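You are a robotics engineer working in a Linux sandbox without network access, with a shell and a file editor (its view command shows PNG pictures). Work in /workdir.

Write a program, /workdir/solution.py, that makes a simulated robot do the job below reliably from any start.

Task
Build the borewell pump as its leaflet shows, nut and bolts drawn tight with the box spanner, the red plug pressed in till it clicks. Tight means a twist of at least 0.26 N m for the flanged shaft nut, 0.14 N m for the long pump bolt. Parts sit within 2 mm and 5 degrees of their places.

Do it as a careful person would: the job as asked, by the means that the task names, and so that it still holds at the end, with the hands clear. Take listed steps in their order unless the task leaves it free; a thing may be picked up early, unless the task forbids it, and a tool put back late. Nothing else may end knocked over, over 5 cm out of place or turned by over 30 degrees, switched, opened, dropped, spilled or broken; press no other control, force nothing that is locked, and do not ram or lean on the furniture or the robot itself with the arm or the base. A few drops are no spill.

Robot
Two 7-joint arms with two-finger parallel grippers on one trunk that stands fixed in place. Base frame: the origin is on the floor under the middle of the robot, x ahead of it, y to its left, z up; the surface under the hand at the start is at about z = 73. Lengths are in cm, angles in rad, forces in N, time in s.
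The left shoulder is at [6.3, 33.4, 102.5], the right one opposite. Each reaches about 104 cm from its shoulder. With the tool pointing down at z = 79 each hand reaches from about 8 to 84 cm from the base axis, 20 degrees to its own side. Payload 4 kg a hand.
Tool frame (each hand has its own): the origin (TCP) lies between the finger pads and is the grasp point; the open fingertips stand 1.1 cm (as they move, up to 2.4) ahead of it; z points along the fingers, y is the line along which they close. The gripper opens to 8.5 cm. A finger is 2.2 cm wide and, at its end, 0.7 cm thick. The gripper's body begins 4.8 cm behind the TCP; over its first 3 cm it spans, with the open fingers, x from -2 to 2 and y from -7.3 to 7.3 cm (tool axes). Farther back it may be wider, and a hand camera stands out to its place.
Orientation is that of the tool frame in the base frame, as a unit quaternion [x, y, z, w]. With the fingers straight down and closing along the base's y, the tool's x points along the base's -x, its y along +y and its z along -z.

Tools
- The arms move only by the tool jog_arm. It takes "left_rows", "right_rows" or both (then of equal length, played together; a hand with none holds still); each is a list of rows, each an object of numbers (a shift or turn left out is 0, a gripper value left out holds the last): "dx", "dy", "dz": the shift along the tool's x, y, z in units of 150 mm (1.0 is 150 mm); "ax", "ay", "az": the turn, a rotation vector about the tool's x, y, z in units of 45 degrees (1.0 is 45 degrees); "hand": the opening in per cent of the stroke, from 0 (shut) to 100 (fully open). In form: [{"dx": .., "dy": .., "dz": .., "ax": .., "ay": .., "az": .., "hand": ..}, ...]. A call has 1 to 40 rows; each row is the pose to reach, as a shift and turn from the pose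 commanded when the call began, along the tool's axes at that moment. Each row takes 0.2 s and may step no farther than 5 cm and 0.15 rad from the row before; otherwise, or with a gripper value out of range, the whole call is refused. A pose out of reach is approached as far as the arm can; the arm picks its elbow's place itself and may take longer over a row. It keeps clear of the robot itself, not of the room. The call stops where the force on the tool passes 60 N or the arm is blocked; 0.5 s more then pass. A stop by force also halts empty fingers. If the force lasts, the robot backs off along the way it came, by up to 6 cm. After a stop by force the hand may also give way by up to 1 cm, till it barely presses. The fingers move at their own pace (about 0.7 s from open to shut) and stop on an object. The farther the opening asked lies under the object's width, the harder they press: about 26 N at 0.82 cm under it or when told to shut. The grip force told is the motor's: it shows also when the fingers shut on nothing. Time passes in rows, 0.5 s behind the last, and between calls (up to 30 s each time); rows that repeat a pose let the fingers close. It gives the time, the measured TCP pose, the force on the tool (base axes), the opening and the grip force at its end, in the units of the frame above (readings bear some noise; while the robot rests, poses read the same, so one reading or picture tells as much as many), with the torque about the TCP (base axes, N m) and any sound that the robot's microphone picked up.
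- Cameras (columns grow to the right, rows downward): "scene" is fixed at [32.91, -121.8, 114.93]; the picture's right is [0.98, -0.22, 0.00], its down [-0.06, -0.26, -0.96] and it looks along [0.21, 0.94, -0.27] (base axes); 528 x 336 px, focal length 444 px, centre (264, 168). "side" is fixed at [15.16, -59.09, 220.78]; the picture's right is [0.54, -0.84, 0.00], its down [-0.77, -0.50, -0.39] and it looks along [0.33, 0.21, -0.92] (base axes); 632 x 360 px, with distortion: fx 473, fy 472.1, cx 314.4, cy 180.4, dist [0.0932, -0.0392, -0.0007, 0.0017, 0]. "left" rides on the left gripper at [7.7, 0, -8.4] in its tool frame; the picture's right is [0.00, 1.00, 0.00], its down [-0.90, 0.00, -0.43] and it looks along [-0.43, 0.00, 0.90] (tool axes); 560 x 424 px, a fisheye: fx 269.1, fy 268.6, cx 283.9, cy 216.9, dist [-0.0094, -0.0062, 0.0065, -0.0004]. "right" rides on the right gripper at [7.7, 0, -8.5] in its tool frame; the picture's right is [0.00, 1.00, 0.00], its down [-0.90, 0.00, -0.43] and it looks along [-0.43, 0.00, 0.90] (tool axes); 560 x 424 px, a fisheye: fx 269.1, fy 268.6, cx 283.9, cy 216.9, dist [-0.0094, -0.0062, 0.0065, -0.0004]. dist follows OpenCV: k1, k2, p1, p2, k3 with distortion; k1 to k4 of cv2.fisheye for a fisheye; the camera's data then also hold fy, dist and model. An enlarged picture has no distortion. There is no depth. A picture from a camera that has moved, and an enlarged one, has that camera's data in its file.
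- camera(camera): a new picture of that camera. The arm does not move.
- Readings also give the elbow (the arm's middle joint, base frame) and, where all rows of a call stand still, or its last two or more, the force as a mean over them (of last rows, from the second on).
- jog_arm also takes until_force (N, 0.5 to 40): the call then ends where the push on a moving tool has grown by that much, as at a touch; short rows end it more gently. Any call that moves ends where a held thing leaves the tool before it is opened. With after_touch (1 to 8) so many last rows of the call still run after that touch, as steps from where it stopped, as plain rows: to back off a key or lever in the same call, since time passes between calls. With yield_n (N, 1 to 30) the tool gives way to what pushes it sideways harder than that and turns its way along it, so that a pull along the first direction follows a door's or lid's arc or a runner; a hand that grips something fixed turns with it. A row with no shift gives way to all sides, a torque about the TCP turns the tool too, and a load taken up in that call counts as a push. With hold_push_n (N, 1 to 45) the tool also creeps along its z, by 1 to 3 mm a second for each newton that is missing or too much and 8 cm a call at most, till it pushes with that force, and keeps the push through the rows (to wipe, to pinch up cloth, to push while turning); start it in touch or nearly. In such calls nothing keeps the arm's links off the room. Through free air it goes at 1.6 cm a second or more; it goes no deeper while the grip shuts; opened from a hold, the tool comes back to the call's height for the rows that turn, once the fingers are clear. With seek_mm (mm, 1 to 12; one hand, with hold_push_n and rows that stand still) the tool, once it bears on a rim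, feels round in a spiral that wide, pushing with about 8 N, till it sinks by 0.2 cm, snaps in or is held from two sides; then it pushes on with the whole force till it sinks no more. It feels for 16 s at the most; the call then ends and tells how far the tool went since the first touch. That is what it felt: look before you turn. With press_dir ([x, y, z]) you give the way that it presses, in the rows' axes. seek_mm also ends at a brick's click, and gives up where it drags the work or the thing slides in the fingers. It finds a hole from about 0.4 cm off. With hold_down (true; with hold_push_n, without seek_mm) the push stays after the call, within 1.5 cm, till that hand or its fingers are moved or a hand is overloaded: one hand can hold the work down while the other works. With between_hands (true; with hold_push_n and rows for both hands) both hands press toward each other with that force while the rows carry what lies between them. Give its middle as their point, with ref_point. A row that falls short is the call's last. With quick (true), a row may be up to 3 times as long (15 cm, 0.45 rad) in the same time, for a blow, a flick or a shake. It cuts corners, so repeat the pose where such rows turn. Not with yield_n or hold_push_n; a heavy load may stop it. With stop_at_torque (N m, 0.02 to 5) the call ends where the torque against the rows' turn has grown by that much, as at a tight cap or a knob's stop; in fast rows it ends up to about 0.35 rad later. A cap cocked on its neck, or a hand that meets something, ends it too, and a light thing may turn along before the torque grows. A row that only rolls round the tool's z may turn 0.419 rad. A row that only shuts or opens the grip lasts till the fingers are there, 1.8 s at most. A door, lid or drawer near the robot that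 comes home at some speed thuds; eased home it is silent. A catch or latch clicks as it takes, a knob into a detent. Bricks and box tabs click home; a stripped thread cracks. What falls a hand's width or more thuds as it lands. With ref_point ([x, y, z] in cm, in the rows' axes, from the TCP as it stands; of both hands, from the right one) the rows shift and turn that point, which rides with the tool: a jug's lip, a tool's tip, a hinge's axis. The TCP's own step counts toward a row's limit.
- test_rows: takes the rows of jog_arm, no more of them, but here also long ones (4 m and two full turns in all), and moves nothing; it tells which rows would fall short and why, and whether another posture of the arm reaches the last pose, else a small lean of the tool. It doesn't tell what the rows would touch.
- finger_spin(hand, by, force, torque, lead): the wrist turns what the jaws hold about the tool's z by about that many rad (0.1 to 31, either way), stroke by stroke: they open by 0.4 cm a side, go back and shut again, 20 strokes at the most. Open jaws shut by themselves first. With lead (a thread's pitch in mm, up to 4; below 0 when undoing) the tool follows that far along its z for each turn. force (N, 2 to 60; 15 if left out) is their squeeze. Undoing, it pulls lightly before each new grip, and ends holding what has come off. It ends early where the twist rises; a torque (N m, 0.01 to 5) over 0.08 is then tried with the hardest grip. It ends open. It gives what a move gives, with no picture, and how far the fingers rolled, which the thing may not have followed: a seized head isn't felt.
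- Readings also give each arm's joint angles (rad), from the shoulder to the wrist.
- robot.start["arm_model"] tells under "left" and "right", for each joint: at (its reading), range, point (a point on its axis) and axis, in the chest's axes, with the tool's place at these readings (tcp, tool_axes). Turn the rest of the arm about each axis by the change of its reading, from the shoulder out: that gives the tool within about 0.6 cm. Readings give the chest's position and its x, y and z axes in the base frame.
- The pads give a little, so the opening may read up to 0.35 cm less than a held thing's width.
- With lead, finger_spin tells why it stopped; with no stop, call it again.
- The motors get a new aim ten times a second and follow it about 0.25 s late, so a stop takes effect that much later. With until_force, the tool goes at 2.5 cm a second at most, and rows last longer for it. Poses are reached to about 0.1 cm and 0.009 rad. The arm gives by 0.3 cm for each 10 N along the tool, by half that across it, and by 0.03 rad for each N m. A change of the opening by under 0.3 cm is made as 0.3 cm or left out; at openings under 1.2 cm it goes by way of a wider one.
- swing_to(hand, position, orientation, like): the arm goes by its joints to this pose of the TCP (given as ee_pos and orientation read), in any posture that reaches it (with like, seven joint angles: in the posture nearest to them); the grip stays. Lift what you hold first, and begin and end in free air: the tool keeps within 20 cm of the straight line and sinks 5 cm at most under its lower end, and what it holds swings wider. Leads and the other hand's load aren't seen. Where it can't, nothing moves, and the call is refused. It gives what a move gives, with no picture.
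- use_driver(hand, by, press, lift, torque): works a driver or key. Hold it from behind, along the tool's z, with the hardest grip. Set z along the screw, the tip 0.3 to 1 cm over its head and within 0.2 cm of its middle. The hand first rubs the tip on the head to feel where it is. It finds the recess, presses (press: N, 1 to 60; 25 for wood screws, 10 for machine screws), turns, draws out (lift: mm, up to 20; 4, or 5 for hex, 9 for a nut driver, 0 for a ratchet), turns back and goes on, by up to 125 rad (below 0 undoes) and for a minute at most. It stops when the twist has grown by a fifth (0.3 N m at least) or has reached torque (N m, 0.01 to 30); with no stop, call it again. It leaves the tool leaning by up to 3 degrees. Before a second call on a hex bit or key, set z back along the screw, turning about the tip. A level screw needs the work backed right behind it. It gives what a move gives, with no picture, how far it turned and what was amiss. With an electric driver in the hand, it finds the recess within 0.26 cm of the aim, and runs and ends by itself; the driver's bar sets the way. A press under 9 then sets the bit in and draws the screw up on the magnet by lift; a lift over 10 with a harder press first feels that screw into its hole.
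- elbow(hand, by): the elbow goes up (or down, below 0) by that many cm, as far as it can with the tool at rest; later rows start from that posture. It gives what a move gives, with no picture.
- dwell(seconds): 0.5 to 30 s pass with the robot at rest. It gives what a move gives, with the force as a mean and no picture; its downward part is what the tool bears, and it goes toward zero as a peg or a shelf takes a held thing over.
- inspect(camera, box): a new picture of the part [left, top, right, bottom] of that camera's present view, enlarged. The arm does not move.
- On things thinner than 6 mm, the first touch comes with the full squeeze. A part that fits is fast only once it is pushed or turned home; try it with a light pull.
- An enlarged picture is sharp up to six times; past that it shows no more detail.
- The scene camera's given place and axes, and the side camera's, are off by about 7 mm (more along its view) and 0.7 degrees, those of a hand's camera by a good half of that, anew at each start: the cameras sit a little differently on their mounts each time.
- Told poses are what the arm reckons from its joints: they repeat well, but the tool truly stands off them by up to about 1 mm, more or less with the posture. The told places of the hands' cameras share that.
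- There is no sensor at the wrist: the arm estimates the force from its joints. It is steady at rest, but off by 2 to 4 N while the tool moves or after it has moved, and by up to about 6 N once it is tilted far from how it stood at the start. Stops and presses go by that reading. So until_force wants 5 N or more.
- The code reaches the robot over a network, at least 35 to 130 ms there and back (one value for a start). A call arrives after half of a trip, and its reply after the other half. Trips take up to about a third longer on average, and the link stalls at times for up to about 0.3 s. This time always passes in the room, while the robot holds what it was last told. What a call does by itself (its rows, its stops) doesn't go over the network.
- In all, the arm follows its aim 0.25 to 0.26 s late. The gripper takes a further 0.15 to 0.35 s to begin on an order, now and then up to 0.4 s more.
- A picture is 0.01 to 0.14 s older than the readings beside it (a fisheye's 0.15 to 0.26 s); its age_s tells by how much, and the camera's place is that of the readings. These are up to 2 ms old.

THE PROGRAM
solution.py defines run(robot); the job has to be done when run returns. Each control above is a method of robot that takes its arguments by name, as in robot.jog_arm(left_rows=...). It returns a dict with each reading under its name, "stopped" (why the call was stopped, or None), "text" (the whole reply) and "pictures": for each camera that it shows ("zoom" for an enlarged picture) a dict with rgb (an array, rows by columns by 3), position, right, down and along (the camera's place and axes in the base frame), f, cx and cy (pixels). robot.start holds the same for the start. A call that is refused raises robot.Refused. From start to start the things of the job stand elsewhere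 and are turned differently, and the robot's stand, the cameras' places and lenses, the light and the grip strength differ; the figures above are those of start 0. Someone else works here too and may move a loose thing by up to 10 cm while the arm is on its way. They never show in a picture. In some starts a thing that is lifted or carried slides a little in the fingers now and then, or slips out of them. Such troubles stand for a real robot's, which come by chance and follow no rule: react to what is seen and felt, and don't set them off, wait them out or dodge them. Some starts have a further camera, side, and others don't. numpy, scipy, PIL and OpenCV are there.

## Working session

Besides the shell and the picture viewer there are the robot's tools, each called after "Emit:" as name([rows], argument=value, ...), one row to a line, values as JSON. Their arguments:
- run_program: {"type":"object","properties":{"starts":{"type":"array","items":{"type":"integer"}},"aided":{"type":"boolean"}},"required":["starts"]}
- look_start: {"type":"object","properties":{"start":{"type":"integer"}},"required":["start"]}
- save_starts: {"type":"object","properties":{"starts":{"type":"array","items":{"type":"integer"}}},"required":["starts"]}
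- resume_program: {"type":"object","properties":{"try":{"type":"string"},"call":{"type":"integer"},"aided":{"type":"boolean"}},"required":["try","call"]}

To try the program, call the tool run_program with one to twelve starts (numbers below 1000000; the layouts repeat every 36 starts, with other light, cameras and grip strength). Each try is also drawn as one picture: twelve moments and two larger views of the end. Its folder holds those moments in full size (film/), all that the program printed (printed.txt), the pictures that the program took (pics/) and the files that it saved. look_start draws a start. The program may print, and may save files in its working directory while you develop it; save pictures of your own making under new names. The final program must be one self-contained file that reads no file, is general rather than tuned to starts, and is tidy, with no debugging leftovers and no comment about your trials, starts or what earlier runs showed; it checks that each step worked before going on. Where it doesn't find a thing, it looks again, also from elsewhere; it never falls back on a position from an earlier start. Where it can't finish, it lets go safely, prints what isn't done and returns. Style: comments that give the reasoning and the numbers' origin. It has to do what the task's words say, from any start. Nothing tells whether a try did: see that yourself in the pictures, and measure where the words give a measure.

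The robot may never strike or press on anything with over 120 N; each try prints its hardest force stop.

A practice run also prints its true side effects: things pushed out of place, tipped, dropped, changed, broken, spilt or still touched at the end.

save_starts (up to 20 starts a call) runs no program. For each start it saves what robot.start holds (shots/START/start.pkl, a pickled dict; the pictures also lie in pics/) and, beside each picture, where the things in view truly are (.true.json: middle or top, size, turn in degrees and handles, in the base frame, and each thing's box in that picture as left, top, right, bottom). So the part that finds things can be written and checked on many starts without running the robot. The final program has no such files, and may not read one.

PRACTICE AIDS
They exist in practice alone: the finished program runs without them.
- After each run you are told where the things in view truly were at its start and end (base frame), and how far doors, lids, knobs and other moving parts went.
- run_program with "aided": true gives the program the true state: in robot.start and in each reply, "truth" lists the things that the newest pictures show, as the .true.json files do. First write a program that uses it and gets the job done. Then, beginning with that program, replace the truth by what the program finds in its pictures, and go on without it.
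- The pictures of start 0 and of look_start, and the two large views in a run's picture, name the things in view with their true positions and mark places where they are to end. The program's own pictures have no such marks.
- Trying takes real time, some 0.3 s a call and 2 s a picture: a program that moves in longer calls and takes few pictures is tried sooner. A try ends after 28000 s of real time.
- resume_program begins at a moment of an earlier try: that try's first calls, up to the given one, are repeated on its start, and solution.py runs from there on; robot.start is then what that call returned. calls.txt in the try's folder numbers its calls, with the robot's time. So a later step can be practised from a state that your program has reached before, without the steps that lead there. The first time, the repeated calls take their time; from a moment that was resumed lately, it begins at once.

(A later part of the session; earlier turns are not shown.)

```bash
cd /workdir && cat src/e_calib.py src/f_survey.py src/g_room.py
```

```text
def calibrate(hand, base):
    """Finds how the hand's camera truly sits, from views of the base with the hand turned and
    leaned in several ways: only the true mount makes them all agree. Gives the base's pose."""
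    views = []
    for turn, lean in ((60, 25), (90, 0), (30, 48), (0, 25), (-35, 25), (-60, 48), (-70, 25), (-90, 0), (0, 0)):
        tool = hand.facing(base.p + 5 * UP, 27, turn * DEG, lean * DEG)
        if hand.bend(tool) is not None:
            hand.travel(tool)
            views.append(hand.look(base.p + 5 * UP, 8.5))
    for span, loose in ((2.6, 0.6), (0.4, 0.3)):
        fits = []
        for view in views:
            view.cam = view.told @ hand.fix
            guesses = [base.moved(k * loose * unit(view.cam.p - base.p)) for k in range(-3, 4)]
            fit = locate(view, BASE.shape, guesses, span, leeway(loose, 1.0), 3)
            if fit.score > 0.4:
                # The told pose of the tool is itself off by some 0.5 mm and 0.07 degrees.
                noise = fit.cov + leeway(0.05, 0.07) ** 2
                fits.append((view.told, view.cam.inv() @ fit.pose, np.linalg.inv(np.linalg.cholesky(noise))))
        if len(fits) < 4:
            raise Trouble('the base does not show clearly enough to set the camera by')

        def unpack(x):
            return Pose(x[:3], spin(x[3:6])), Pose(base.p + x[6:9], about_z(base.yaw + x[9]))

        def misfit(x):
            fix, pose = unpack(x)
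            prior = x[:6] / np.repeat([0.6, 0.6 * DEG], 3)  # How far the cameras are said to be off.
            return np.concatenate([prior] + [white @ (told @ fix @ seen).beyond(pose) for told, seen, white in fits])

        hand.fix, base = unpack(least_squares(misfit, np.zeros(10), loss='soft_l1', f_scale=2).x)
    return base


# ---------------------------------------------------------------- finding things by their colour

GRAIN = 0.2  # cm per cell of the maps.
PIVOT = 8.5  # A fallen bolt is sought by its middle and the spanner by its handle: both lie this far up.


def blank(image, points, value=0):
    """Fills the hull of these pixels."""
    cv2.fillConvexPoly(image, cv2.convexHull(np.int32(np.rint(points))), value)


def mean_over(image, mask):
    return cv2.filter2D(image, -1, mask / mask.sum())


def cover(view, sticks, places, axes, slack):
    """For many poses at once, the share of a thing's sticks that stand out in their colour from
    what lies to both sides of them. `slack` is the cm by which a pose may miss."""
    log = np.log(view.smooth(max(1.0, round(slack * view.scale(places[0]) / 2))))
    shares = []
    for a, b, radius, colour in sticks:
        hue = (log[..., ::2] - log[..., 1:2]) @ colour[:2] / np.dot(colour[:2], colour[:2])
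        steps = 2 * round(math.dist(a, b) / (0.8 + 3 * slack) + 0.5)
        points = places[:, None] + (axes @ np.linspace(a, b, 2 * steps + 1)[1::2].T).swapaxes(1, 2)
        uv = view.project(points)
        across = view.project(points + unit(np.cross((axes @ np.subtract(b, a))[:, None], points - view.cam.p))) - uv
        flanks = [np.subtract(*(map_coordinates(hue, (uv + side * off * across).T[::-1], order=1, mode='nearest')
                                for off in (0.6 * radius, radius + 0.15 + slack))) for side in (-1, 1)]
        shares.append(np.clip(np.minimum(*flanks), -0.3, 0.8).mean(0) / 0.8)
    return np.average(shares, axis=0, weights=[math.dist(a, b) + 1 for a, b, _, _ in sticks])


def trace(views, kind, near, table):
    """The pose of a long thing that may lie or lean any way. Its edges drown in highlights and
    shadows, so a swarm of poses is bred toward those that cover its colours best."""
    sticks, dice, pivot = LONG[kind], np.random.default_rng(0), PIVOT * UP
    ends = np.array([end for stick in sticks for end in stick[:2]]) - pivot
    places, axes = np.tile(near(pivot), (20000, 1)), np.tile(near.R, (20000, 1, 1))
    if kind is SPANNER:
        axes[1000:] = Rotation.random(19000, dice).as_matrix()
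    for size in (2.5, *np.geomspace(1.0, 0.02, 16)):
        jump = size * dice.uniform(0, 1, (len(places), 1)) ** 0.5
        places = places + jump * dice.normal(size=places.shape)
        axes = spin(jump / 8 * dice.normal(size=places.shape)) @ axes
        axes[::4] *= [1, -1, -1]  # Some try it end for end.
        places[:, 2] += np.maximum(table + 0.25 - places[:, 2] - (axes[:, 2] @ ends.T).min(1), 0)
        scores = np.mean([cover(view, sticks, places - axes @ pivot, axes, min(size / 2, 0.4)) for view in views], axis=0)
        best = np.argsort(-scores)[:60].repeat(30)
        places, axes = places[best], axes[best]
    pose, axis, rest = Pose(places[0] - axes[0] @ pivot, axes[0]), axes[0, :, 2], kind.rests[0] * DEG
    if abs(pose.tilt - rest) < 2 * DEG:  # So nearly flat, it does lie flat.
        pose = pose.turned(swing_onto(axis, unit(axis * [1, 1, 0]) * math.sin(rest) + UP * math.cos(rest)), places[0])
    return Fit(pose, scores.max())


class Survey:
    """Maps of the table from a round of pictures, out to the reach of the arm."""

    def __init__(self, views, table):
        self.views, self.table = views, table
        self.cells = np.dstack(np.meshgrid(np.arange(15, 97, GRAIN), np.arange(-95, 40, GRAIN), 0.0))
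        self.open = [np.ones(view.rgb.shape[:2], np.float32) for view in views]  # Pixels not yet explained.
        self.tints = []
        for view in views:
            log = np.log(view.smooth(0.6))
            tint = np.dstack([log[..., 0] - log[..., 1], log[..., 2] - log[..., 1], log[..., 1]])
            uv, weight = self.lookup(view, table)
            under = cv2.remap(tint, uv, None, cv2.INTER_LINEAR)
            self.tints.append(tint - np.median(under[weight > 0.1], axis=0))  # Most of it is bare table.
        # How unlike the table each pixel is: wood varies far more in brightness than in hue.
        self.odd = [np.linalg.norm(tint / np.float32([0.03, 0.04, 0.3]), axis=2) for tint in self.tints]
        # Things are sought only on the table top: within the hull of the widest stretch of wood.
        wood = np.uint8(self.mosaic([np.float32(odd < 3) for odd in self.odd], table) > 0.6)
        stretches, _ = cv2.findContours(cv2.erode(wood, None, iterations=4), cv2.RETR_EXTERNAL, cv2.CHAIN_APPROX_NONE)
        hull = cv2.convexHull(max(stretches, key=cv2.contourArea))
        self.top = cv2.erode(cv2.fillConvexPoly(0 * wood, hull, 1), None, iterations=7)
        self.free = self.top.copy()
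        self.edge = np.float32(hull * GRAIN + self.cells[0, 0, :2])

    def lookup(self, view, z):
        """The pixel of each cell at height z, and how well the view shows it."""
        places = self.cells[2::5, 2::5] + z * UP
        flat = places.reshape(-1, 3)
        weight = view.shows(flat) * np.clip(1 - np.hypot(*(flat - view.cam.p)[:, :2].T) / 42, 0, 1) ** 2
        return [cv2.resize(np.float32(a), self.cells.shape[1::-1])
                for a in (view.project(places), cv2.erode(weight.reshape(places.shape[:2]), None))]

    def mosaic(self, images, z):
        total, weights = 0, 1e-4
        for view, image, unhidden in zip(self.views, images, self.open):
            uv, weight = self.lookup(view, z)
            weight *= cv2.remap(unhidden, uv, None, cv2.INTER_LINEAR)
            total, weights = total + weight * cv2.remap(image, uv, None, cv2.INTER_LINEAR), weights + weight
        return total / weights

    def likeness(self, colour, z):
        """Per cell, the share of the pictures in which it has this colour rather than the table's."""
        spread = np.float32(np.abs(colour) * 0.15 + [0.035, 0.035, 0.22])
        owns = [np.linalg.norm((tint - np.float32(colour)) / spread, axis=2) for tint in self.tints]
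        return self.mosaic([np.clip((odd - own) / 1.5, 0, 1) * np.clip(3.2 - own, 0, 1)
                            for odd, own in zip(self.odd, owns)], z)

    def claim(self, thing):
        """Marks a thing as explained: nothing else is sought where it stands, nor in its pixels."""
        for pose, bulk in thing.blocks:
            foot = pose(outline(bulk, 0.3))
            foot = np.vstack(np.linspace(foot, np.roll(foot, 1, axis=0), 8))  # The lens bends long sides.
            corners = np.vstack([foot, foot + (bulk[3] + 0.2) * pose.R[:, 2]])
            blank(self.free, (corners - self.cells[0, 0])[:, :2] / GRAIN)
            for view, unhidden in zip(self.views, self.open):
                blank(unhidden, view.project(corners))

    def claim_only(self, things):
        self.free, self.open = self.top.copy(), [np.ones_like(unhidden) for unhidden in self.open]
        for thing in things:
            self.claim(thing)

    def peaks(self, score, bulk, turn, count, least, lift=0.0):
        """The poses of a bulk, turned by up to so many degrees, at which `score` is highest.
        That takes a patch of places in the bulk's frame and gives a map."""
        half = int((math.hypot(*bulk[:2]) + bulk[2] + 2.5) / GRAIN)
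        patch = np.dstack(np.meshgrid(*[np.arange(-half, half + 1) * GRAIN] * 2, 0.0))
        yaws = np.arange(-45, turn - 45, 4 if bulk[1] else 180) * DEG
        scores = [score(patch @ about_z(yaw)) for yaw in yaws]
        best, found = np.max(scores, axis=0), []
        while len(found) < count and best.max() > least:
            cell = np.unravel_index(best.argmax(), best.shape)
            yaw = yaws[np.argmax([score[cell] for score in scores])]
            found.append(Pose(self.cells[cell] + (self.table + lift) * UP, about_z(yaw)))
            found[-1].score = best.max()
            best[outside(found[-1].inv()(self.cells), bulk) < bulk[2] + 1] = -1
        return found

    def sightings(self, kind, count=1, lift=0.0, least=0.2, bulk=None):
        """The best places where the kind's colour fills its outline (or that of another bulk)
        and bare wood surrounds it."""
        bulk, face = (bulk, bulk[3]) if bulk else (kind.bulk, kind.face)
        like = self.likeness(kind.colour, self.table + lift + face) * self.free
        odd = self.mosaic([np.clip(odd - 2.5, 0, 1) for odd in self.odd], self.table) * self.free
        around = like + (0 if kind in (NUT, SPANNER) else 0.5) * odd  # These two may lie on the tray.

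        def score(patch):
            out = outside(patch, bulk)
            band = (out > 0.7) & (out < 2.2)
            if kind is LEAFLET:  # Only its foot is sought; the rest of the board rises behind that.
                band &= patch[..., 0] < bulk[0]
            return mean_over(like, out <= 0) - mean_over(around, band)

        return self.peaks(score, bulk, 90 if kind is LEAFLET else 180, count, least, lift)

    def rods(self, count):
        """Lines as long as a bolt that are bluer than what lies to either side of them."""
        hue = self.mosaic([np.clip(tint[..., 1] - tint[..., 0], -0.05, 0.2) / 0.2 for tint in self.tints], self.table + 1)

        def score(patch):
            line, *sides = (mean_over(hue, outside(patch - [x, 0, 0], (0.3, 8, 0)) <= 0) for x in (0, -1, 1))
            return (line - np.maximum(*sides)) * self.top

        return self.peaks(score, (0, 8, 0.3), 180, count, 0.1)

    def standing(self, kind, count):
        return [] if kind in LONG else self.sightings(kind, count)

    def fallen(self, kind, count):
        """Rough poses of things of this kind that lie on their sides."""
        flat = about_z(math.pi / 2) @ spin([0, kind.rests[0] * DEG, 0])
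        if kind not in LONG:
            lump = (0, 0, math.sqrt(kind.radius * kind.height / 2), kind.radius)
            return [kind.resting(pose.p, pose.R @ flat) for pose in self.sightings(kind, count, least=0.05, bulk=lump)]
        # A long one may lean on something, so the nearest pictures have to bear it out. Of the spanner the handle shows best.
        fits = []
        for pose in self.rods(count + 2) if kind is BOLT else self.sightings(kind, count, least=0.05, bulk=(0, 0, 1.2, 1.2)):
            nearest = sorted(self.views, key=lambda view: np.linalg.norm(view.cam.p - pose.p))[:3]
            fits.append(trace(nearest, kind, Pose(pose.p + UP, pose.R @ flat) @ Pose(-PIVOT * UP), self.table))
            print('   rough', kind.name, '%.2f %.2f' % (pose.score, fits[-1].score), pose.p, fits[-1].pose([0, 0, kind.height / 2]), '%.0f' % (fits[-1].pose.tilt / DEG))
        return [fit.pose for fit in sorted(fits, key=lambda fit: -fit.score) if fit.score > 0.1]

    def fixture(self, kind):
        """A big thing that stays put: found by its colour, then set right by its edges."""
        for pose in self.sightings(kind):
            fits = [refine(self.views, kind.shape, pose @ Pose([0, y, 0]), leeway([1, 1, 0], [0, 0, 4]), 0.6)
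                    for y in (-0.8, 0, 0.8)]
            best = max(fits, key=lambda fit: fit.score).pose
            return Thing(kind, refine(self.views, kind.shape, best, leeway([1, 1, 0], [0, 0, 4]), 0.3).pose)
        raise Trouble(f'the {kind.name} is nowhere to be seen')


# ---------------------------------------------------------------- keeping clear of things

def skin(low, high, gap):
    """Points on the faces of a box."""
    ticks = [np.linspace(a, b, int((b - a) / gap) + 2) for a, b in zip(low, high)]
    grid = np.stack(np.meshgrid(*ticks), -1).reshape(-1, 3)
    return grid[((grid == low) | (grid == high)).any(1)]


def hand_skin(opening):
    """Points on the hand, in the tool frame: finger, links and palm, then cameras and wrist."""
    h, tip = opening / 2, fingertip(opening)
    crank = 0.58 - math.asin((h - 0.56) / 5.715)  # The outer link runs from the finger's heel to a crank.
    link = np.linspace((0, h + 2.57, tip - 5.3), (0, 3.06 + 3.17 * math.cos(crank), -9 + 3.17 * math.sin(crank)), 6)
    half = np.vstack([skin((-1.1, h, tip - 0.7), (1.1, h + 0.7, tip), 0.4),
                      skin((-1.1, h, tip - 3.8), (1.1, h + 1.3, tip - 0.7), 0.6),
                      skin((-1.4, h, tip - 5.5), (1.4, h + 3.2, tip - 3.8), 0.8),
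                      *[skin(joint - (1.1, 1.8, 0.8), joint + (1.1, 0.8, 0.8), 1.2) for joint in link],
                      skin((-2, 0, -10), (2, 4.3, -4.8), 1.0), skin((-6, 0, -12.5), (-3.5, 2.5, -7.8), 1.3),
                      skin((3.5, 0, -12.8), (10.5, 1.9, -7.6), 1.3), skin((3.5, 0, -17.5), (8.7, 5.2, -12.8), 1.3)])
    wrist = [outline((0, 0, 4.8)) - z * UP for z in np.arange(9.5, WRIST + 5, 1.3)]
    return np.vstack([half, half * [1, -1, 1], *wrist])


def grasp_skin(width):
    """Points on the hand both as it comes down round a thing of this width and as it holds it."""
    return np.vstack([hand_skin(width + GAPE), hand_skin(width)])


GAPE = 1.6  # The jaws come down this much wider than the thing.
FIST = hand_skin(0)
RUN_UP = 0.5  # A push begins this far from the part.


def pushes(kind):
    """Tool poses from which the shut fingertips push a part, standing at the origin, along x.
    They keep a flat side ahead and may lean over the part; the straightest come first."""
    pads = FIST[:, 2] > fingertip(0) - 3.7
    leans = itertools.product((0, -10, 15, 30, 40, 48, 55), (0, -10, 10, -20, 20, -33, 33, -45, 45, -52, 52))
    for fore, side in sorted(leans, key=np.linalg.norm):
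        for quarter in range(4):
            R = spin([0, fore * DEG, 0]) @ spin([side * DEG, 0, 0]) @ hand_axes(quarter * 90 * DEG, 0)
            pose = Pose([0, 0, 0.3 - (FIST @ R[2]).min()], R)  # The hand stays 3 mm over the table.
            pose = pose.moved(-pose([0, 0, (1.0 - pose.p[2]) / R[2, 2]]) * [1, 1, 0])  # Centred 1 cm up.
            x, y, z = pose(FIST).T
            if pads[z.argmin()]:
                touch = x[pads & (z < kind.height + 0.3)].max() + kind.radius  # The part's middle as it is pushed.
                if (np.hypot(x - touch - RUN_UP / 2, y) > kind.radius + RUN_UP)[~pads & (z < kind.height + 0.3)].all():
                    yield pose.moved([-touch - RUN_UP, 0, 0])


class Room:
    """The things on the table. All of them stand on it, so a map of heights tells what is free."""
    CORNER, CELLS = np.array([-10.0, -130.0]), (1100, 750)

    def __init__(self):
        self.table = 73.0  # As told; the base's measured place replaces it.
        self.edge = None  # The outline of the table top, as far as it was seen.
        self.things = []
        self.dropped = set()  # Kinds of which a part has fallen, and so may lie any way up.

    def inside(self, point):
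        """How far a place lies within the table top."""
        return cv2.pointPolygonTest(self.edge, (float(point[0]), float(point[1])), True)

    def heights(self, margin, floor=0.0, but=None):
        """The map, with each thing grown by a margin and nothing lower than `floor` over the table.
        Tall things are grown wider still: they may lean by 2 degrees."""
        tops = np.full(self.CELLS, self.table + floor, np.float32)
        blocks = []
        for pose, bulk in (block for thing in self.things if thing is not but for block in thing.blocks):
            foot = outline(bulk, margin + 0.035 * max(bulk[3] * pose.R[2, 2] - 5, 0))
            blocks.append(pose(np.vstack([foot - margin * UP, foot + (bulk[3] + margin) * UP])))
        for corners in sorted(blocks, key=lambda corners: corners[:, 2].max()):
            if corners[:, 2].max() > self.table + floor:
                blank(tops, (corners[:, :2] - self.CORNER) / GRAIN, corners[:, 2].max())
        return tops

    def shortfall(self, tops, points):
        """By how much the points have to rise to clear the map."""
        col, row = np.clip(np.rint((points[:, :2] - self.CORNER) / GRAIN), 0, np.array(self.CELLS[::-1]) - 1).astype(int).T
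        return (tops[row, col] - points[:, 2]).max()
```

```bash
cd /workdir && cat src/h_arm.py src/h_picker.py
```

```text
# ---------------------------------------------------------------- moving among the things

EASY = 60 * DEG  # Turned so far from straight out, a leaning hand keeps the wrist clear of its limits.
HOVER = 6.0  # The hand looks at a thing from this far over its grasp.
ABOUT = 125 * DEG  # A hand that leans away from its camera is turned so far; then the arm has reach to spare.


class Arm(Hand):
    """A hand that finds its way through the room, with or without a load."""

    def __init__(self, robot, side, room):
        super().__init__(robot, side)
        self.room = room
        self.load = None  # What the fingers hold, with its pose in the tool frame.
        self.taken = None  # The same thing as it stood before it was picked up.
        self.held = 0.0  # The jaws' opening on it.
        self.shunned = []  # Poses that have just failed.

    def body(self, pose, points):
        """The given points of the tool, and the underside of the forearm, at this pose."""
        wrist = pose.p - WRIST * pose.R[:, 2]
        line = wrist + np.outer(np.arange(0, FOREARM, 1.2), unit(self.shoulder - wrist))
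        across = unit(np.cross(self.shoulder - wrist, UP))
        return np.vstack([pose(points)] + [line + 4 * side * across - 5.5 * UP for side in (-1, 0, 1)])

    def awkward(self, pose):
        """A cost for the arm's posture at a pose; infinite out of reach."""
        bend = self.bend(pose)
        if bend is None:
            return math.inf
        turn = (self.heading(pose) - self.bearing(pose.p)) * self.inward
        easy = EASY if pose.R[2, 0] > -0.15 else ABOUT
        failures = sum(math.dist(pose.p, other.p) < 8 and (pose.R * other.R).sum() > 2.85 for other in self.shunned)
        return abs(turn - easy) + 5 * max(0.4 - bend, 0) + 10 * max(abs(turn) - easy - 35 * DEG, 0) + 6 * failures

    def station(self, bearing, distance, height=35.0):
        """The tool pose for a picture straight down, from a place given from the shoulder."""
        eye = self.shoulder + distance * level(bearing)
        return self.aimed(np.r_[eye[:2], self.room.table + height], bearing + EASY * self.inward)

    def facing(self, point, distance, turn, lean):
        """The tool pose whose camera has a point in the middle of its picture, this far off."""
        R = hand_axes(self.bearing(point) + turn * self.inward, lean)
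        return Pose(point - R @ self.mount([0, 0, distance]), R)

    def vantages(self, thing, point, distance):
        """Two tool poses with a free view of a thing: one as steep and close as can be, and one
        that sees it from some 40 degrees off that, for a long thing to its side."""
        tops, points, free = self.room.heights(1.0, 1.0, None if thing.kind in LONG else thing), hand_skin(STROKE), []
        for extra, lean, turn in itertools.product((0, 5, 12, 22), (25, 40, 55, 70, -10), range(-90, 121, 30)):
            pose = self.facing(point, distance + extra, turn * DEG, lean * DEG)
            if self.awkward(pose) < 4 and self.room.shortfall(tops, self.body(pose, points)) <= 0:
                ray = pose.R @ self.mount.R[:, 2]
                hidden = self.room.shortfall(tops, point - np.outer(np.arange(3, distance, 0.5), ray)) > 0
                free.append((extra + 2 * self.awkward(pose) + 30 * hidden, ray, pose))
        if not free:
            raise Blocked(f'the {thing.kind.name} lies where the camera cannot go')
        _, steep, first = min(free, key=lambda way: way[0] + 20 * math.acos(min(-way[1][2], 1)))
        length = thing.pose.R[:, 2] * (thing.kind in LONG)
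        return first, min(free, key=lambda way: way[0] + 60 * abs(way[1] @ steep - math.cos(40 * DEG))
                          + 20 * abs((way[1] - steep) @ length))[2]

    @property
    def berth(self):
        """A pose out to the arm's own side, clear of the work and of the other arm."""
        return self.station(-20 * DEG * self.inward, 45, 42)

    def route(self, start, goal, opening, load, but=None, test=None):
        """Poses from start to goal that keep 1.5 cm from everything `but` one thing, and pass over
        the tallest loose part anywhere, since these may have been moved. None if they are not
        well within reach, or fail the given test of that."""
        points = hand_skin(opening)
        if load is not None:
            points = np.vstack([points, load.hull])
        # Where the straight way is out of reach, it bows in toward the shoulder or backs out
        # toward the wrist; as a last resort it passes things closely, and slowly.
        bows = [(0, 0), (6, 0), (12, 0), (20, 0), (0, 12), (0, 20)]
        maps = {margin: self.room.heights(margin, HEAD.height + 1.2, but) for margin in (1.5, 0.4)}
        for (margin, tops), (inward, back) in itertools.product(maps.items(), bows):
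            corners = [start, *(end.moved(-inward * level(self.bearing(end.p)) - back * end.R[:, 2] * [1, 1, 0])
                                for end in (start, goal) if inward or back), goal]
            line = [start] + [pose for a, b in zip(corners, corners[1:]) for pose in self.glide(a, b, 2.0)]
            need = np.array([pose.p[2] + self.room.shortfall(tops, self.body(pose, points)) for pose in line])
            # A load stays as low as it may, so that it has not far to fall.
            need = np.maximum(need, [pose.p[2] for pose in line] if load is None else min(start.p[2], goal.p[2]))
            need = np.maximum(need, np.maximum(np.r_[need[1:], 0], np.r_[0, need[:-1]]))
            need[0], need[-1] = max(need[0], start.p[2]), max(need[-1], goal.p[2])
            need = np.minimum(np.maximum.accumulate(need), np.maximum.accumulate(need[::-1])[::-1])
            stops = [start] + [pose.moved((z - pose.p[2]) * UP) for pose, z in zip(line, need)] + [goal]
            if test(stops) if test else all(self.bend(pose) is not None for pose in stops[1:]):
                # The repeated poses at both ends let the lagging arm finish rising before it sets off.
                return [pose for a, b in zip(stops, stops[1:])
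                        for pose in self.glide(a, b, 1 + margin) + [b] * (a is start or b is stops[-2])]
        return None

    def aloft(self, pose):
        """The pose brought high up and out to the arm's own side, with the same axes toward the arm."""
        bearing = -30 * DEG * self.inward
        R = about_z(bearing - self.bearing(pose.p)) @ pose.R
        for distance in (50, 44, 38, 32):
            place = self.shoulder + distance * level(bearing) + WRIST * R[:, 2]
            high = Pose([*place[:2], self.room.table + 33], R)
            if self.bend(high):
                return high
        return self.berth

    def unwind(self, goal):
        """Over many moves the arm lets its elbow sink to one side or its wrist flip over, till
        joints run to their ends. High over everything it swings back to a plain posture."""
        self.carry(self.route(self.pose, self.aloft(self.pose), self.width, self.load) or [])
        if self.pose.p[2] > self.room.table + 28:
            self.swing(self.posture(self.aloft(goal), self.posture(goal)))

    @property
    def wound(self):
        """Whether the arm has drifted far from the plain posture for its pose."""
        _, shoulder, elbow, _, roll, bend, _ = self.joints
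        odd = shoulder < -0.1 or abs(elbow) > 1.3 or abs(roll) > 1.9 or bend < 0
        return odd and np.abs(self.posture(self.pose) - self.joints).max() > 1.0

    def travel(self, goal, opening=None):
        """Goes to a pose by a clear way, in a posture that can also go on down from there."""
        for onward in ([goal.moved(-HOVER * UP)], [], [], []):
            way = self.pose, goal, max(self.width, opening or 0), self.load
            poses = self.route(*way) or self.route(*way, test=self.reaches)
            if poses is None:
                break
            if not self.reaches(poses + onward):
                self.unwind(goal)
            elif not self.carry(poses, opening):
                self.ease(self.pose.moved(4 * UP), 1.0)
            elif onward and self.load is None and self.wound:
                print('   wound', self.joints.round(2))
                self.unwind(goal)
            else:
                return
        self.shunned.append(goal)
        raise Blocked('there is no clear way for the arm')

    def carry(self, poses, opening=None, **options):
        """Plays the poses, and notices when the jaws close in on where the load was."""
        arrived = self.follow(poses, opening, **options)
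        if self.load is not None and (self.said('left the tool') or self.width < self.held - min(0.5, self.held / 2)):
            self.load = None
            self.room.dropped.add(self.taken.kind)
            self.room.things.append(self.taken)  # The first place to look for it is where it came from.
            raise Slipped(f'the {self.taken.kind.name} keeps slipping out of the fingers')
        return arrived

    def ease(self, goal, step=0.3, **options):
        return self.carry(self.glide(self.pose, goal, step), **options)

    def delivery(self, held, target, period):
        """The easiest tool pose that brings a held thing to its target, or to one that looks the same."""
        poses = [target @ Pose([0, 0, 0], about_z(turn)) @ held.inv()
                 for turn in np.arange(0, 2 * math.pi - 0.01, period or 5 * DEG)]
        return min(poses, key=self.awkward)

    def upright(self, target, period):
        """The tool pose that puts the load at the target, with the least turn about its axis
        that makes the two agree but for multiples of `period`."""
        pose = self.pose @ self.load.pose
        turn = (target.inv() @ Pose(pose.p, swing_onto(pose.R[:, 2], UP) @ pose.R)).yaw
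        if period:
            turn -= wrap(turn, period)
        return target @ Pose([0, 0, 0], about_z(turn)) @ self.load.pose.inv()

    def lower(self, goal, force=10):
        """Brings the load over its goal and down, till it touches; gives how far it is short."""
        load = self.load.pose
        self.ease(goal.moved(((self.pose @ load).p[2] - (goal @ load).p[2]) * UP), 1.0)
        self.ease(goal, until_force=force)
        print('   short %.2f' % ((self.measured @ load).p[2] - (goal @ load).p[2]), self.force)
        return (self.measured @ load).p[2] - (goal @ load).p[2]

    def caught(self):
        """A light pull tells whether the load has taken on its thread; the arm gives 2 mm at 7 N."""
        start = self.pose
        free = self.ease(start.moved(0.45 * UP), 0.1, until_force=7)
        print('   pull', free, self.force, self.measured.p[2] - start.p[2])
        if not free:
            self.ease(start)
        return not free

    def let_go(self, place, **state):
        """Opens the jaws round the load, which now stands at this place."""
        kind, self.load = self.load.kind, None
        self.grip(kind.width + 0.55 if kind in (WASHER, BOLT) else self.held + 1.0)  # These two have walls close by.
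        self.room.things.append(Thing(kind, place, **state))
        return self.room.things[-1]


# ---------------------------------------------------------------- taking hold of things

SIDEWAYS = np.arange(-45, 61, 5) * DEG  # The leans at which the hand clears the table.


def grasp_at(thing, heading, lean):
    """The tool pose whose pads take the thing, their lowest corners at its `floor` height."""
    R, floor = swing_onto(UP, thing.pose.R[:, 2]) @ hand_axes(heading, lean), thing.kind.floor
    back = np.clip(1.3 * math.sin(lean), -0.65, 0.65)  # Leaning pads hold more of a low wall near their lower edge.
    if thing.kind is WASHER and not thing.perched:  # Off its peg, only the pads' very ends get at it.
        floor, back = 0.15, 0.85 * np.sign(lean)
    point = thing.pose([0, 0, floor + (1.1 - abs(back)) * abs(math.sin(lean))])
    return Pose(point - R @ [-back, 0, fingertip(thing.kind.width)], R)


def next_tilts(thing):
    """One grasp tilts a thing by 100 degrees at the most, so one that is upside down goes by
    way of its side. The squat ones right themselves from 30 degrees."""
    return np.array([90] if thing.pose.tilt > 140 * DEG else [0] if thing.kind in LONG else [0, 15, 30]) * DEG


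class Picker(Arm):
    """An arm that picks things up, stands them upright and pushes them along."""

    def grasps(self, thing, leans):
        """The clear grasps of an upright thing, each with its cost; the first leans are best."""
        kind, points, found = thing.kind, grasp_skin(thing.kind.width), []
        # The bolts stand close together, but one that is brushed merely tips in its hole.
        maps = [self.room.heights(margin, -0.6, thing) for margin in (-0.3 if kind is BOLT else 0.15, 0.5, 1.0, 2.0)]
        if kind is WASHER and not thing.perched:
            leans = (0, 10, -10, 20, -20, 30)
        if kind in (NUT, SPANNER):  # The pads go on two flats.
            headings = thing.pose.yaw + np.arange(0, 6.2, kind.period)
        else:
            headings = self.bearing(thing.pose.p) + np.arange(-160, 161, 10) * DEG
        for (rank, lean), heading in itertools.product(enumerate(leans), headings):
            grasp = grasp_at(thing, heading, lean * DEG)
            cost = (self.awkward(grasp) + self.awkward(grasp.moved(HOVER * UP))) / 2 + 0.5 * rank
            if cost < math.inf:
                tight = sum(self.room.shortfall(tops, self.body(grasp, points)) > 0 for tops in maps)
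                if tight < len(maps):
                    found.append((cost + 0.4 * tight ** 2, grasp))
        return sorted(found, key=lambda way: way[0])

    def can_carry(self, thing, grasp, width, goal):
        """Whether there are ways to the grasp, and on from there with the thing."""
        return (self.route(grasp, goal, width, Thing(thing.kind, grasp.inv() @ thing.pose), thing)
                and self.route(self.berth, grasp.moved(HOVER * UP), width + GAPE, None, thing))

    def plan_grasp(self, thing, leans, target):
        """The best grasp from which the thing can be brought to the target, or None."""
        kind, plans = thing.kind, self.grasps(thing, leans)

        def delivery(grasp):
            return self.delivery(grasp.inv() @ thing.pose, target, kind.period)

        if kind is HEAD:  # Its lugs leave only two ways to set it down.
            plans.sort(key=lambda plan: plan[0] + self.awkward(delivery(plan[1])))
        for cost, grasp in plans[:20]:
            if self.can_carry(thing, grasp, kind.width, delivery(grasp)):
                print('   plan', kind.name, 'cost %.1f lean %.0f turn %.0f' % (cost, math.asin(grasp.R[2, 0]) / DEG, (self.heading(grasp) - self.bearing(grasp.p)) / DEG))
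                return grasp
        return None

    def holds(self, thing, waists):
        """The clear grasps by which a thing can be moved, each with its width. They close level
        and square to its axis, so that leaning the hand tilts the thing by as much."""
        kind, axis = thing.kind, thing.pose.R[:, 2]
        if not thing.tipped:
            return [(grasp, kind.width) for _, grasp in self.grasps(thing, (20, 10, 30, 0, 40, 45, 50, -15, -30, 55, -40))]
        maps, points = [self.room.heights(margin, 0, thing) for margin in (0.1, 0.6)], thing.pose(kind.points)
        headings = (math.atan2(axis[1], axis[0]) + np.array([0, math.pi]) if abs(axis[2]) < 0.98
                    else thing.pose.yaw + np.arange(0, 360, 15) * DEG)
        swept, found = np.vstack([points - down * UP for down in range(4)]), []
        for z, width in waists:
            waist, fingers = thing.pose([0, 0, z]), grasp_skin(width)
            for heading, lean, share in itertools.product(headings, SIDEWAYS, (1, 0.6)):
                # The waist lies as far within the pads' edges as the ground allows.
                deep = share * min(1.1, (waist[2] - points[:, 2].min() - 0.1) / (math.cos(lean) + abs(math.sin(lean))))
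                R = hand_axes(heading, lean)
                grasp = Pose(waist + R @ [(1.1 - deep) * np.clip(3 * lean, -1, 1), 0, deep - fingertip(width)], R)
                cost = self.awkward(grasp) + self.awkward(grasp.moved(HOVER * UP)) + 3 * (1 - share)
                if cost < math.inf and self.room.shortfall(maps[0], self.body(grasp, fingers)) <= 0:
                    x, y, ahead = grasp.inv()(swept).T
                    if not ((np.abs(x) < 1.2) & (np.abs(y) > width / 2 + 0.25) & (ahead < fingertip(width) + 0.1)).any():
                        found.append((cost + 5 * (self.room.shortfall(maps[1], self.body(grasp, fingers)) > 0), grasp, width))
        return [way[1:] for way in sorted(found, key=lambda way: way[0])]

    def tiltings(self, thing, tilts):
        """The ways to bring a thing to one of these tilts: grasp, width and the hand's last lean."""
        # A bolt cannot be stood on the table; it has to come upright in a grip that it can be fitted with.
        for_good = thing.kind is BOLT and 0 in tilts
        holds = self.holds(thing, thing.kind.waists[:1 if for_good else None])
        for tilt in tilts:
            ways = []
            for (grasp, width), sign in itertools.product(holds, (1, -1) if tilt else (1,)):
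                out, axis = np.cross(UP, grasp.R[:, 1]), thing.pose.R[:, 2]
                lean = math.asin(grasp.R[2, 0])
                last = lean + wrap(math.atan2(axis @ out, axis[2]) - sign * tilt)
                if SIDEWAYS[0] <= last <= (-20 * DEG if for_good else SIDEWAYS[-1]):
                    # The best grasps come first, but so do leans well within their range.
                    cost = thing.tipped * max(abs(lean - 0.15), abs(last - 0.15)) + 0.01 * len(ways)
                    ways.append((cost + 0.05 * self.awkward(grasp), grasp, width, last))
            yield from (way[1:] for way in sorted(ways, key=lambda way: way[0])[:12])

    def plan_turn(self, thing, spots):
        """A grasp, its width and the tool pose that sets the thing down on one of these spots:
        upright, or else so that the next grasp gets it on. None if there is no such way."""
        room, kind = self.room, thing.kind
        tops = room.heights(1.5, 0, thing)
        as_it_is = kind.rests[0] * DEG if kind in LONG else thing.pose.tilt
        for grasp, width, lean in self.tiltings(thing, [as_it_is] if kind is BOLT else [*next_tilts(thing), as_it_is]):
            load, fingers, ends = Thing(kind, grasp.inv() @ thing.pose), grasp_skin(width), 0
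            for spot, turn in itertools.product(spots, (90, 60, 120, -90, 30, 0)):
                R = hand_axes(self.bearing(spot) + turn * DEG * self.inward, lean)
                laid = Thing(kind, kind.resting(spot + 0.05 * UP, R @ load.pose.R))
                place = laid.pose @ load.pose.inv()
                place = place.moved(max(room.table + 0.15 - place(fingers)[:, 2].min(), 0) * UP)
                if (ends < 3 and self.awkward(place) < 4
                        and room.shortfall(tops, np.vstack([self.body(place, fingers), laid.hull + UP])) <= 0
                        and (not laid.tipped or any(self.tiltings(laid, next_tilts(laid))))):
                    if self.can_carry(thing, grasp, width, place):
                        print('   turn', self.side, kind.name, 'tilt %.0f -> %.0f' % (thing.pose.tilt / DEG, laid.pose.tilt / DEG), 'lean %.0f -> %.0f' % (math.asin(grasp.R[2, 0]) / DEG, lean / DEG), 'head %.0f' % (self.heading(grasp) / DEG), 'turn', turn, 'at', spot[:2], 'drop %.1f' % ((place @ load.pose).p[2] - laid.pose.p[2]))
                        return grasp, width, place
                    ends += 1  # After three places in vain, it is the grasp that leaves no way.
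        return None

    def take(self, thing, grasp, width):
        """Goes down to the grasp and shuts the jaws; False if they do not close on the thing."""
        kind = thing.kind
        self.travel(grasp.moved(HOVER * UP), width + GAPE)
        # For what is only a few mm high, the fingertips go on till they brush the ground.
        self.move(grasp.moved(-0.2 * UP * (kind in (WASHER, BOLT) and not thing.perched)), 0.5, until_force=10)
        # An opening 0.9 cm under the width gives the full squeeze.
        if math.dist(self.pose.p, grasp.p) < 0.3 and abs(self.grip(max(width - 0.9, 0)) - width) < 0.3:
            pose = self.pose.inv() @ thing.pose
            self.load = Thing(kind, pose.moved(-pose([0, 0, kind.floor]) * [0, 1, 0]))  # The jaws centre it.
            self.taken, self.held = thing, self.width
            self.room.things.remove(thing)
            return True
        print('   missed', self.width, self.pose.beyond(grasp)[:3])
        self.shunned.append(grasp)
        thing.misses += 1
        self.grip(width + GAPE)
        self.shift(HOVER * UP)
        return False

    def set_down(self, place):
        """Stands the load on the table, with the tool at this pose."""
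        self.travel(place.moved(UP))
        self.ease(place, until_force=8)
        thing = self.let_go(self.pose @ self.load.pose, loose=True)
        thing.begun, thing.perched = True, thing.kind is SPANNER and not thing.tipped
        self.move(self.pose @ Pose(-HOVER * UP), 1.0)  # Straight back, nothing of it is in the fingers' way.

    def turn(self, thing, grasp, width, place):
        if self.take(thing, grasp, width):
            self.set_down(place)

    def can_push(self, start, goal, tops):
        """Whether the shut hand has room and reach for this straight push, and for the ways to and from it."""
        if not all((self.bend(pose) or 0) > 0.3 and abs(self.heading(pose) - self.bearing(pose.p)) < 150 * DEG
                   for pose in (start, goal)):
            return False
        return (all(self.room.shortfall(tops, self.body(pose, FIST)) <= 0 for pose in [start] + self.glide(start, goal, 1.5))
                and self.route(self.berth, start, 0, None) and self.route(goal, self.berth, 0, None))

    def push(self, thing, start, shift):
        self.travel(start, 0)
        self.shift(shift, 0.5, until_force=15)
        thing.pose = thing.pose.moved((self.pose.p - start.p - RUN_UP * unit(shift)) * [1, 1, 0])
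        thing.begun = True

    def retire(self):
        """Puts back whatever the hand still holds, and goes out of the way."""
        if self.load:
            self.set_down(self.taken.pose @ self.load.pose.inv())
        self.travel(self.berth)
```

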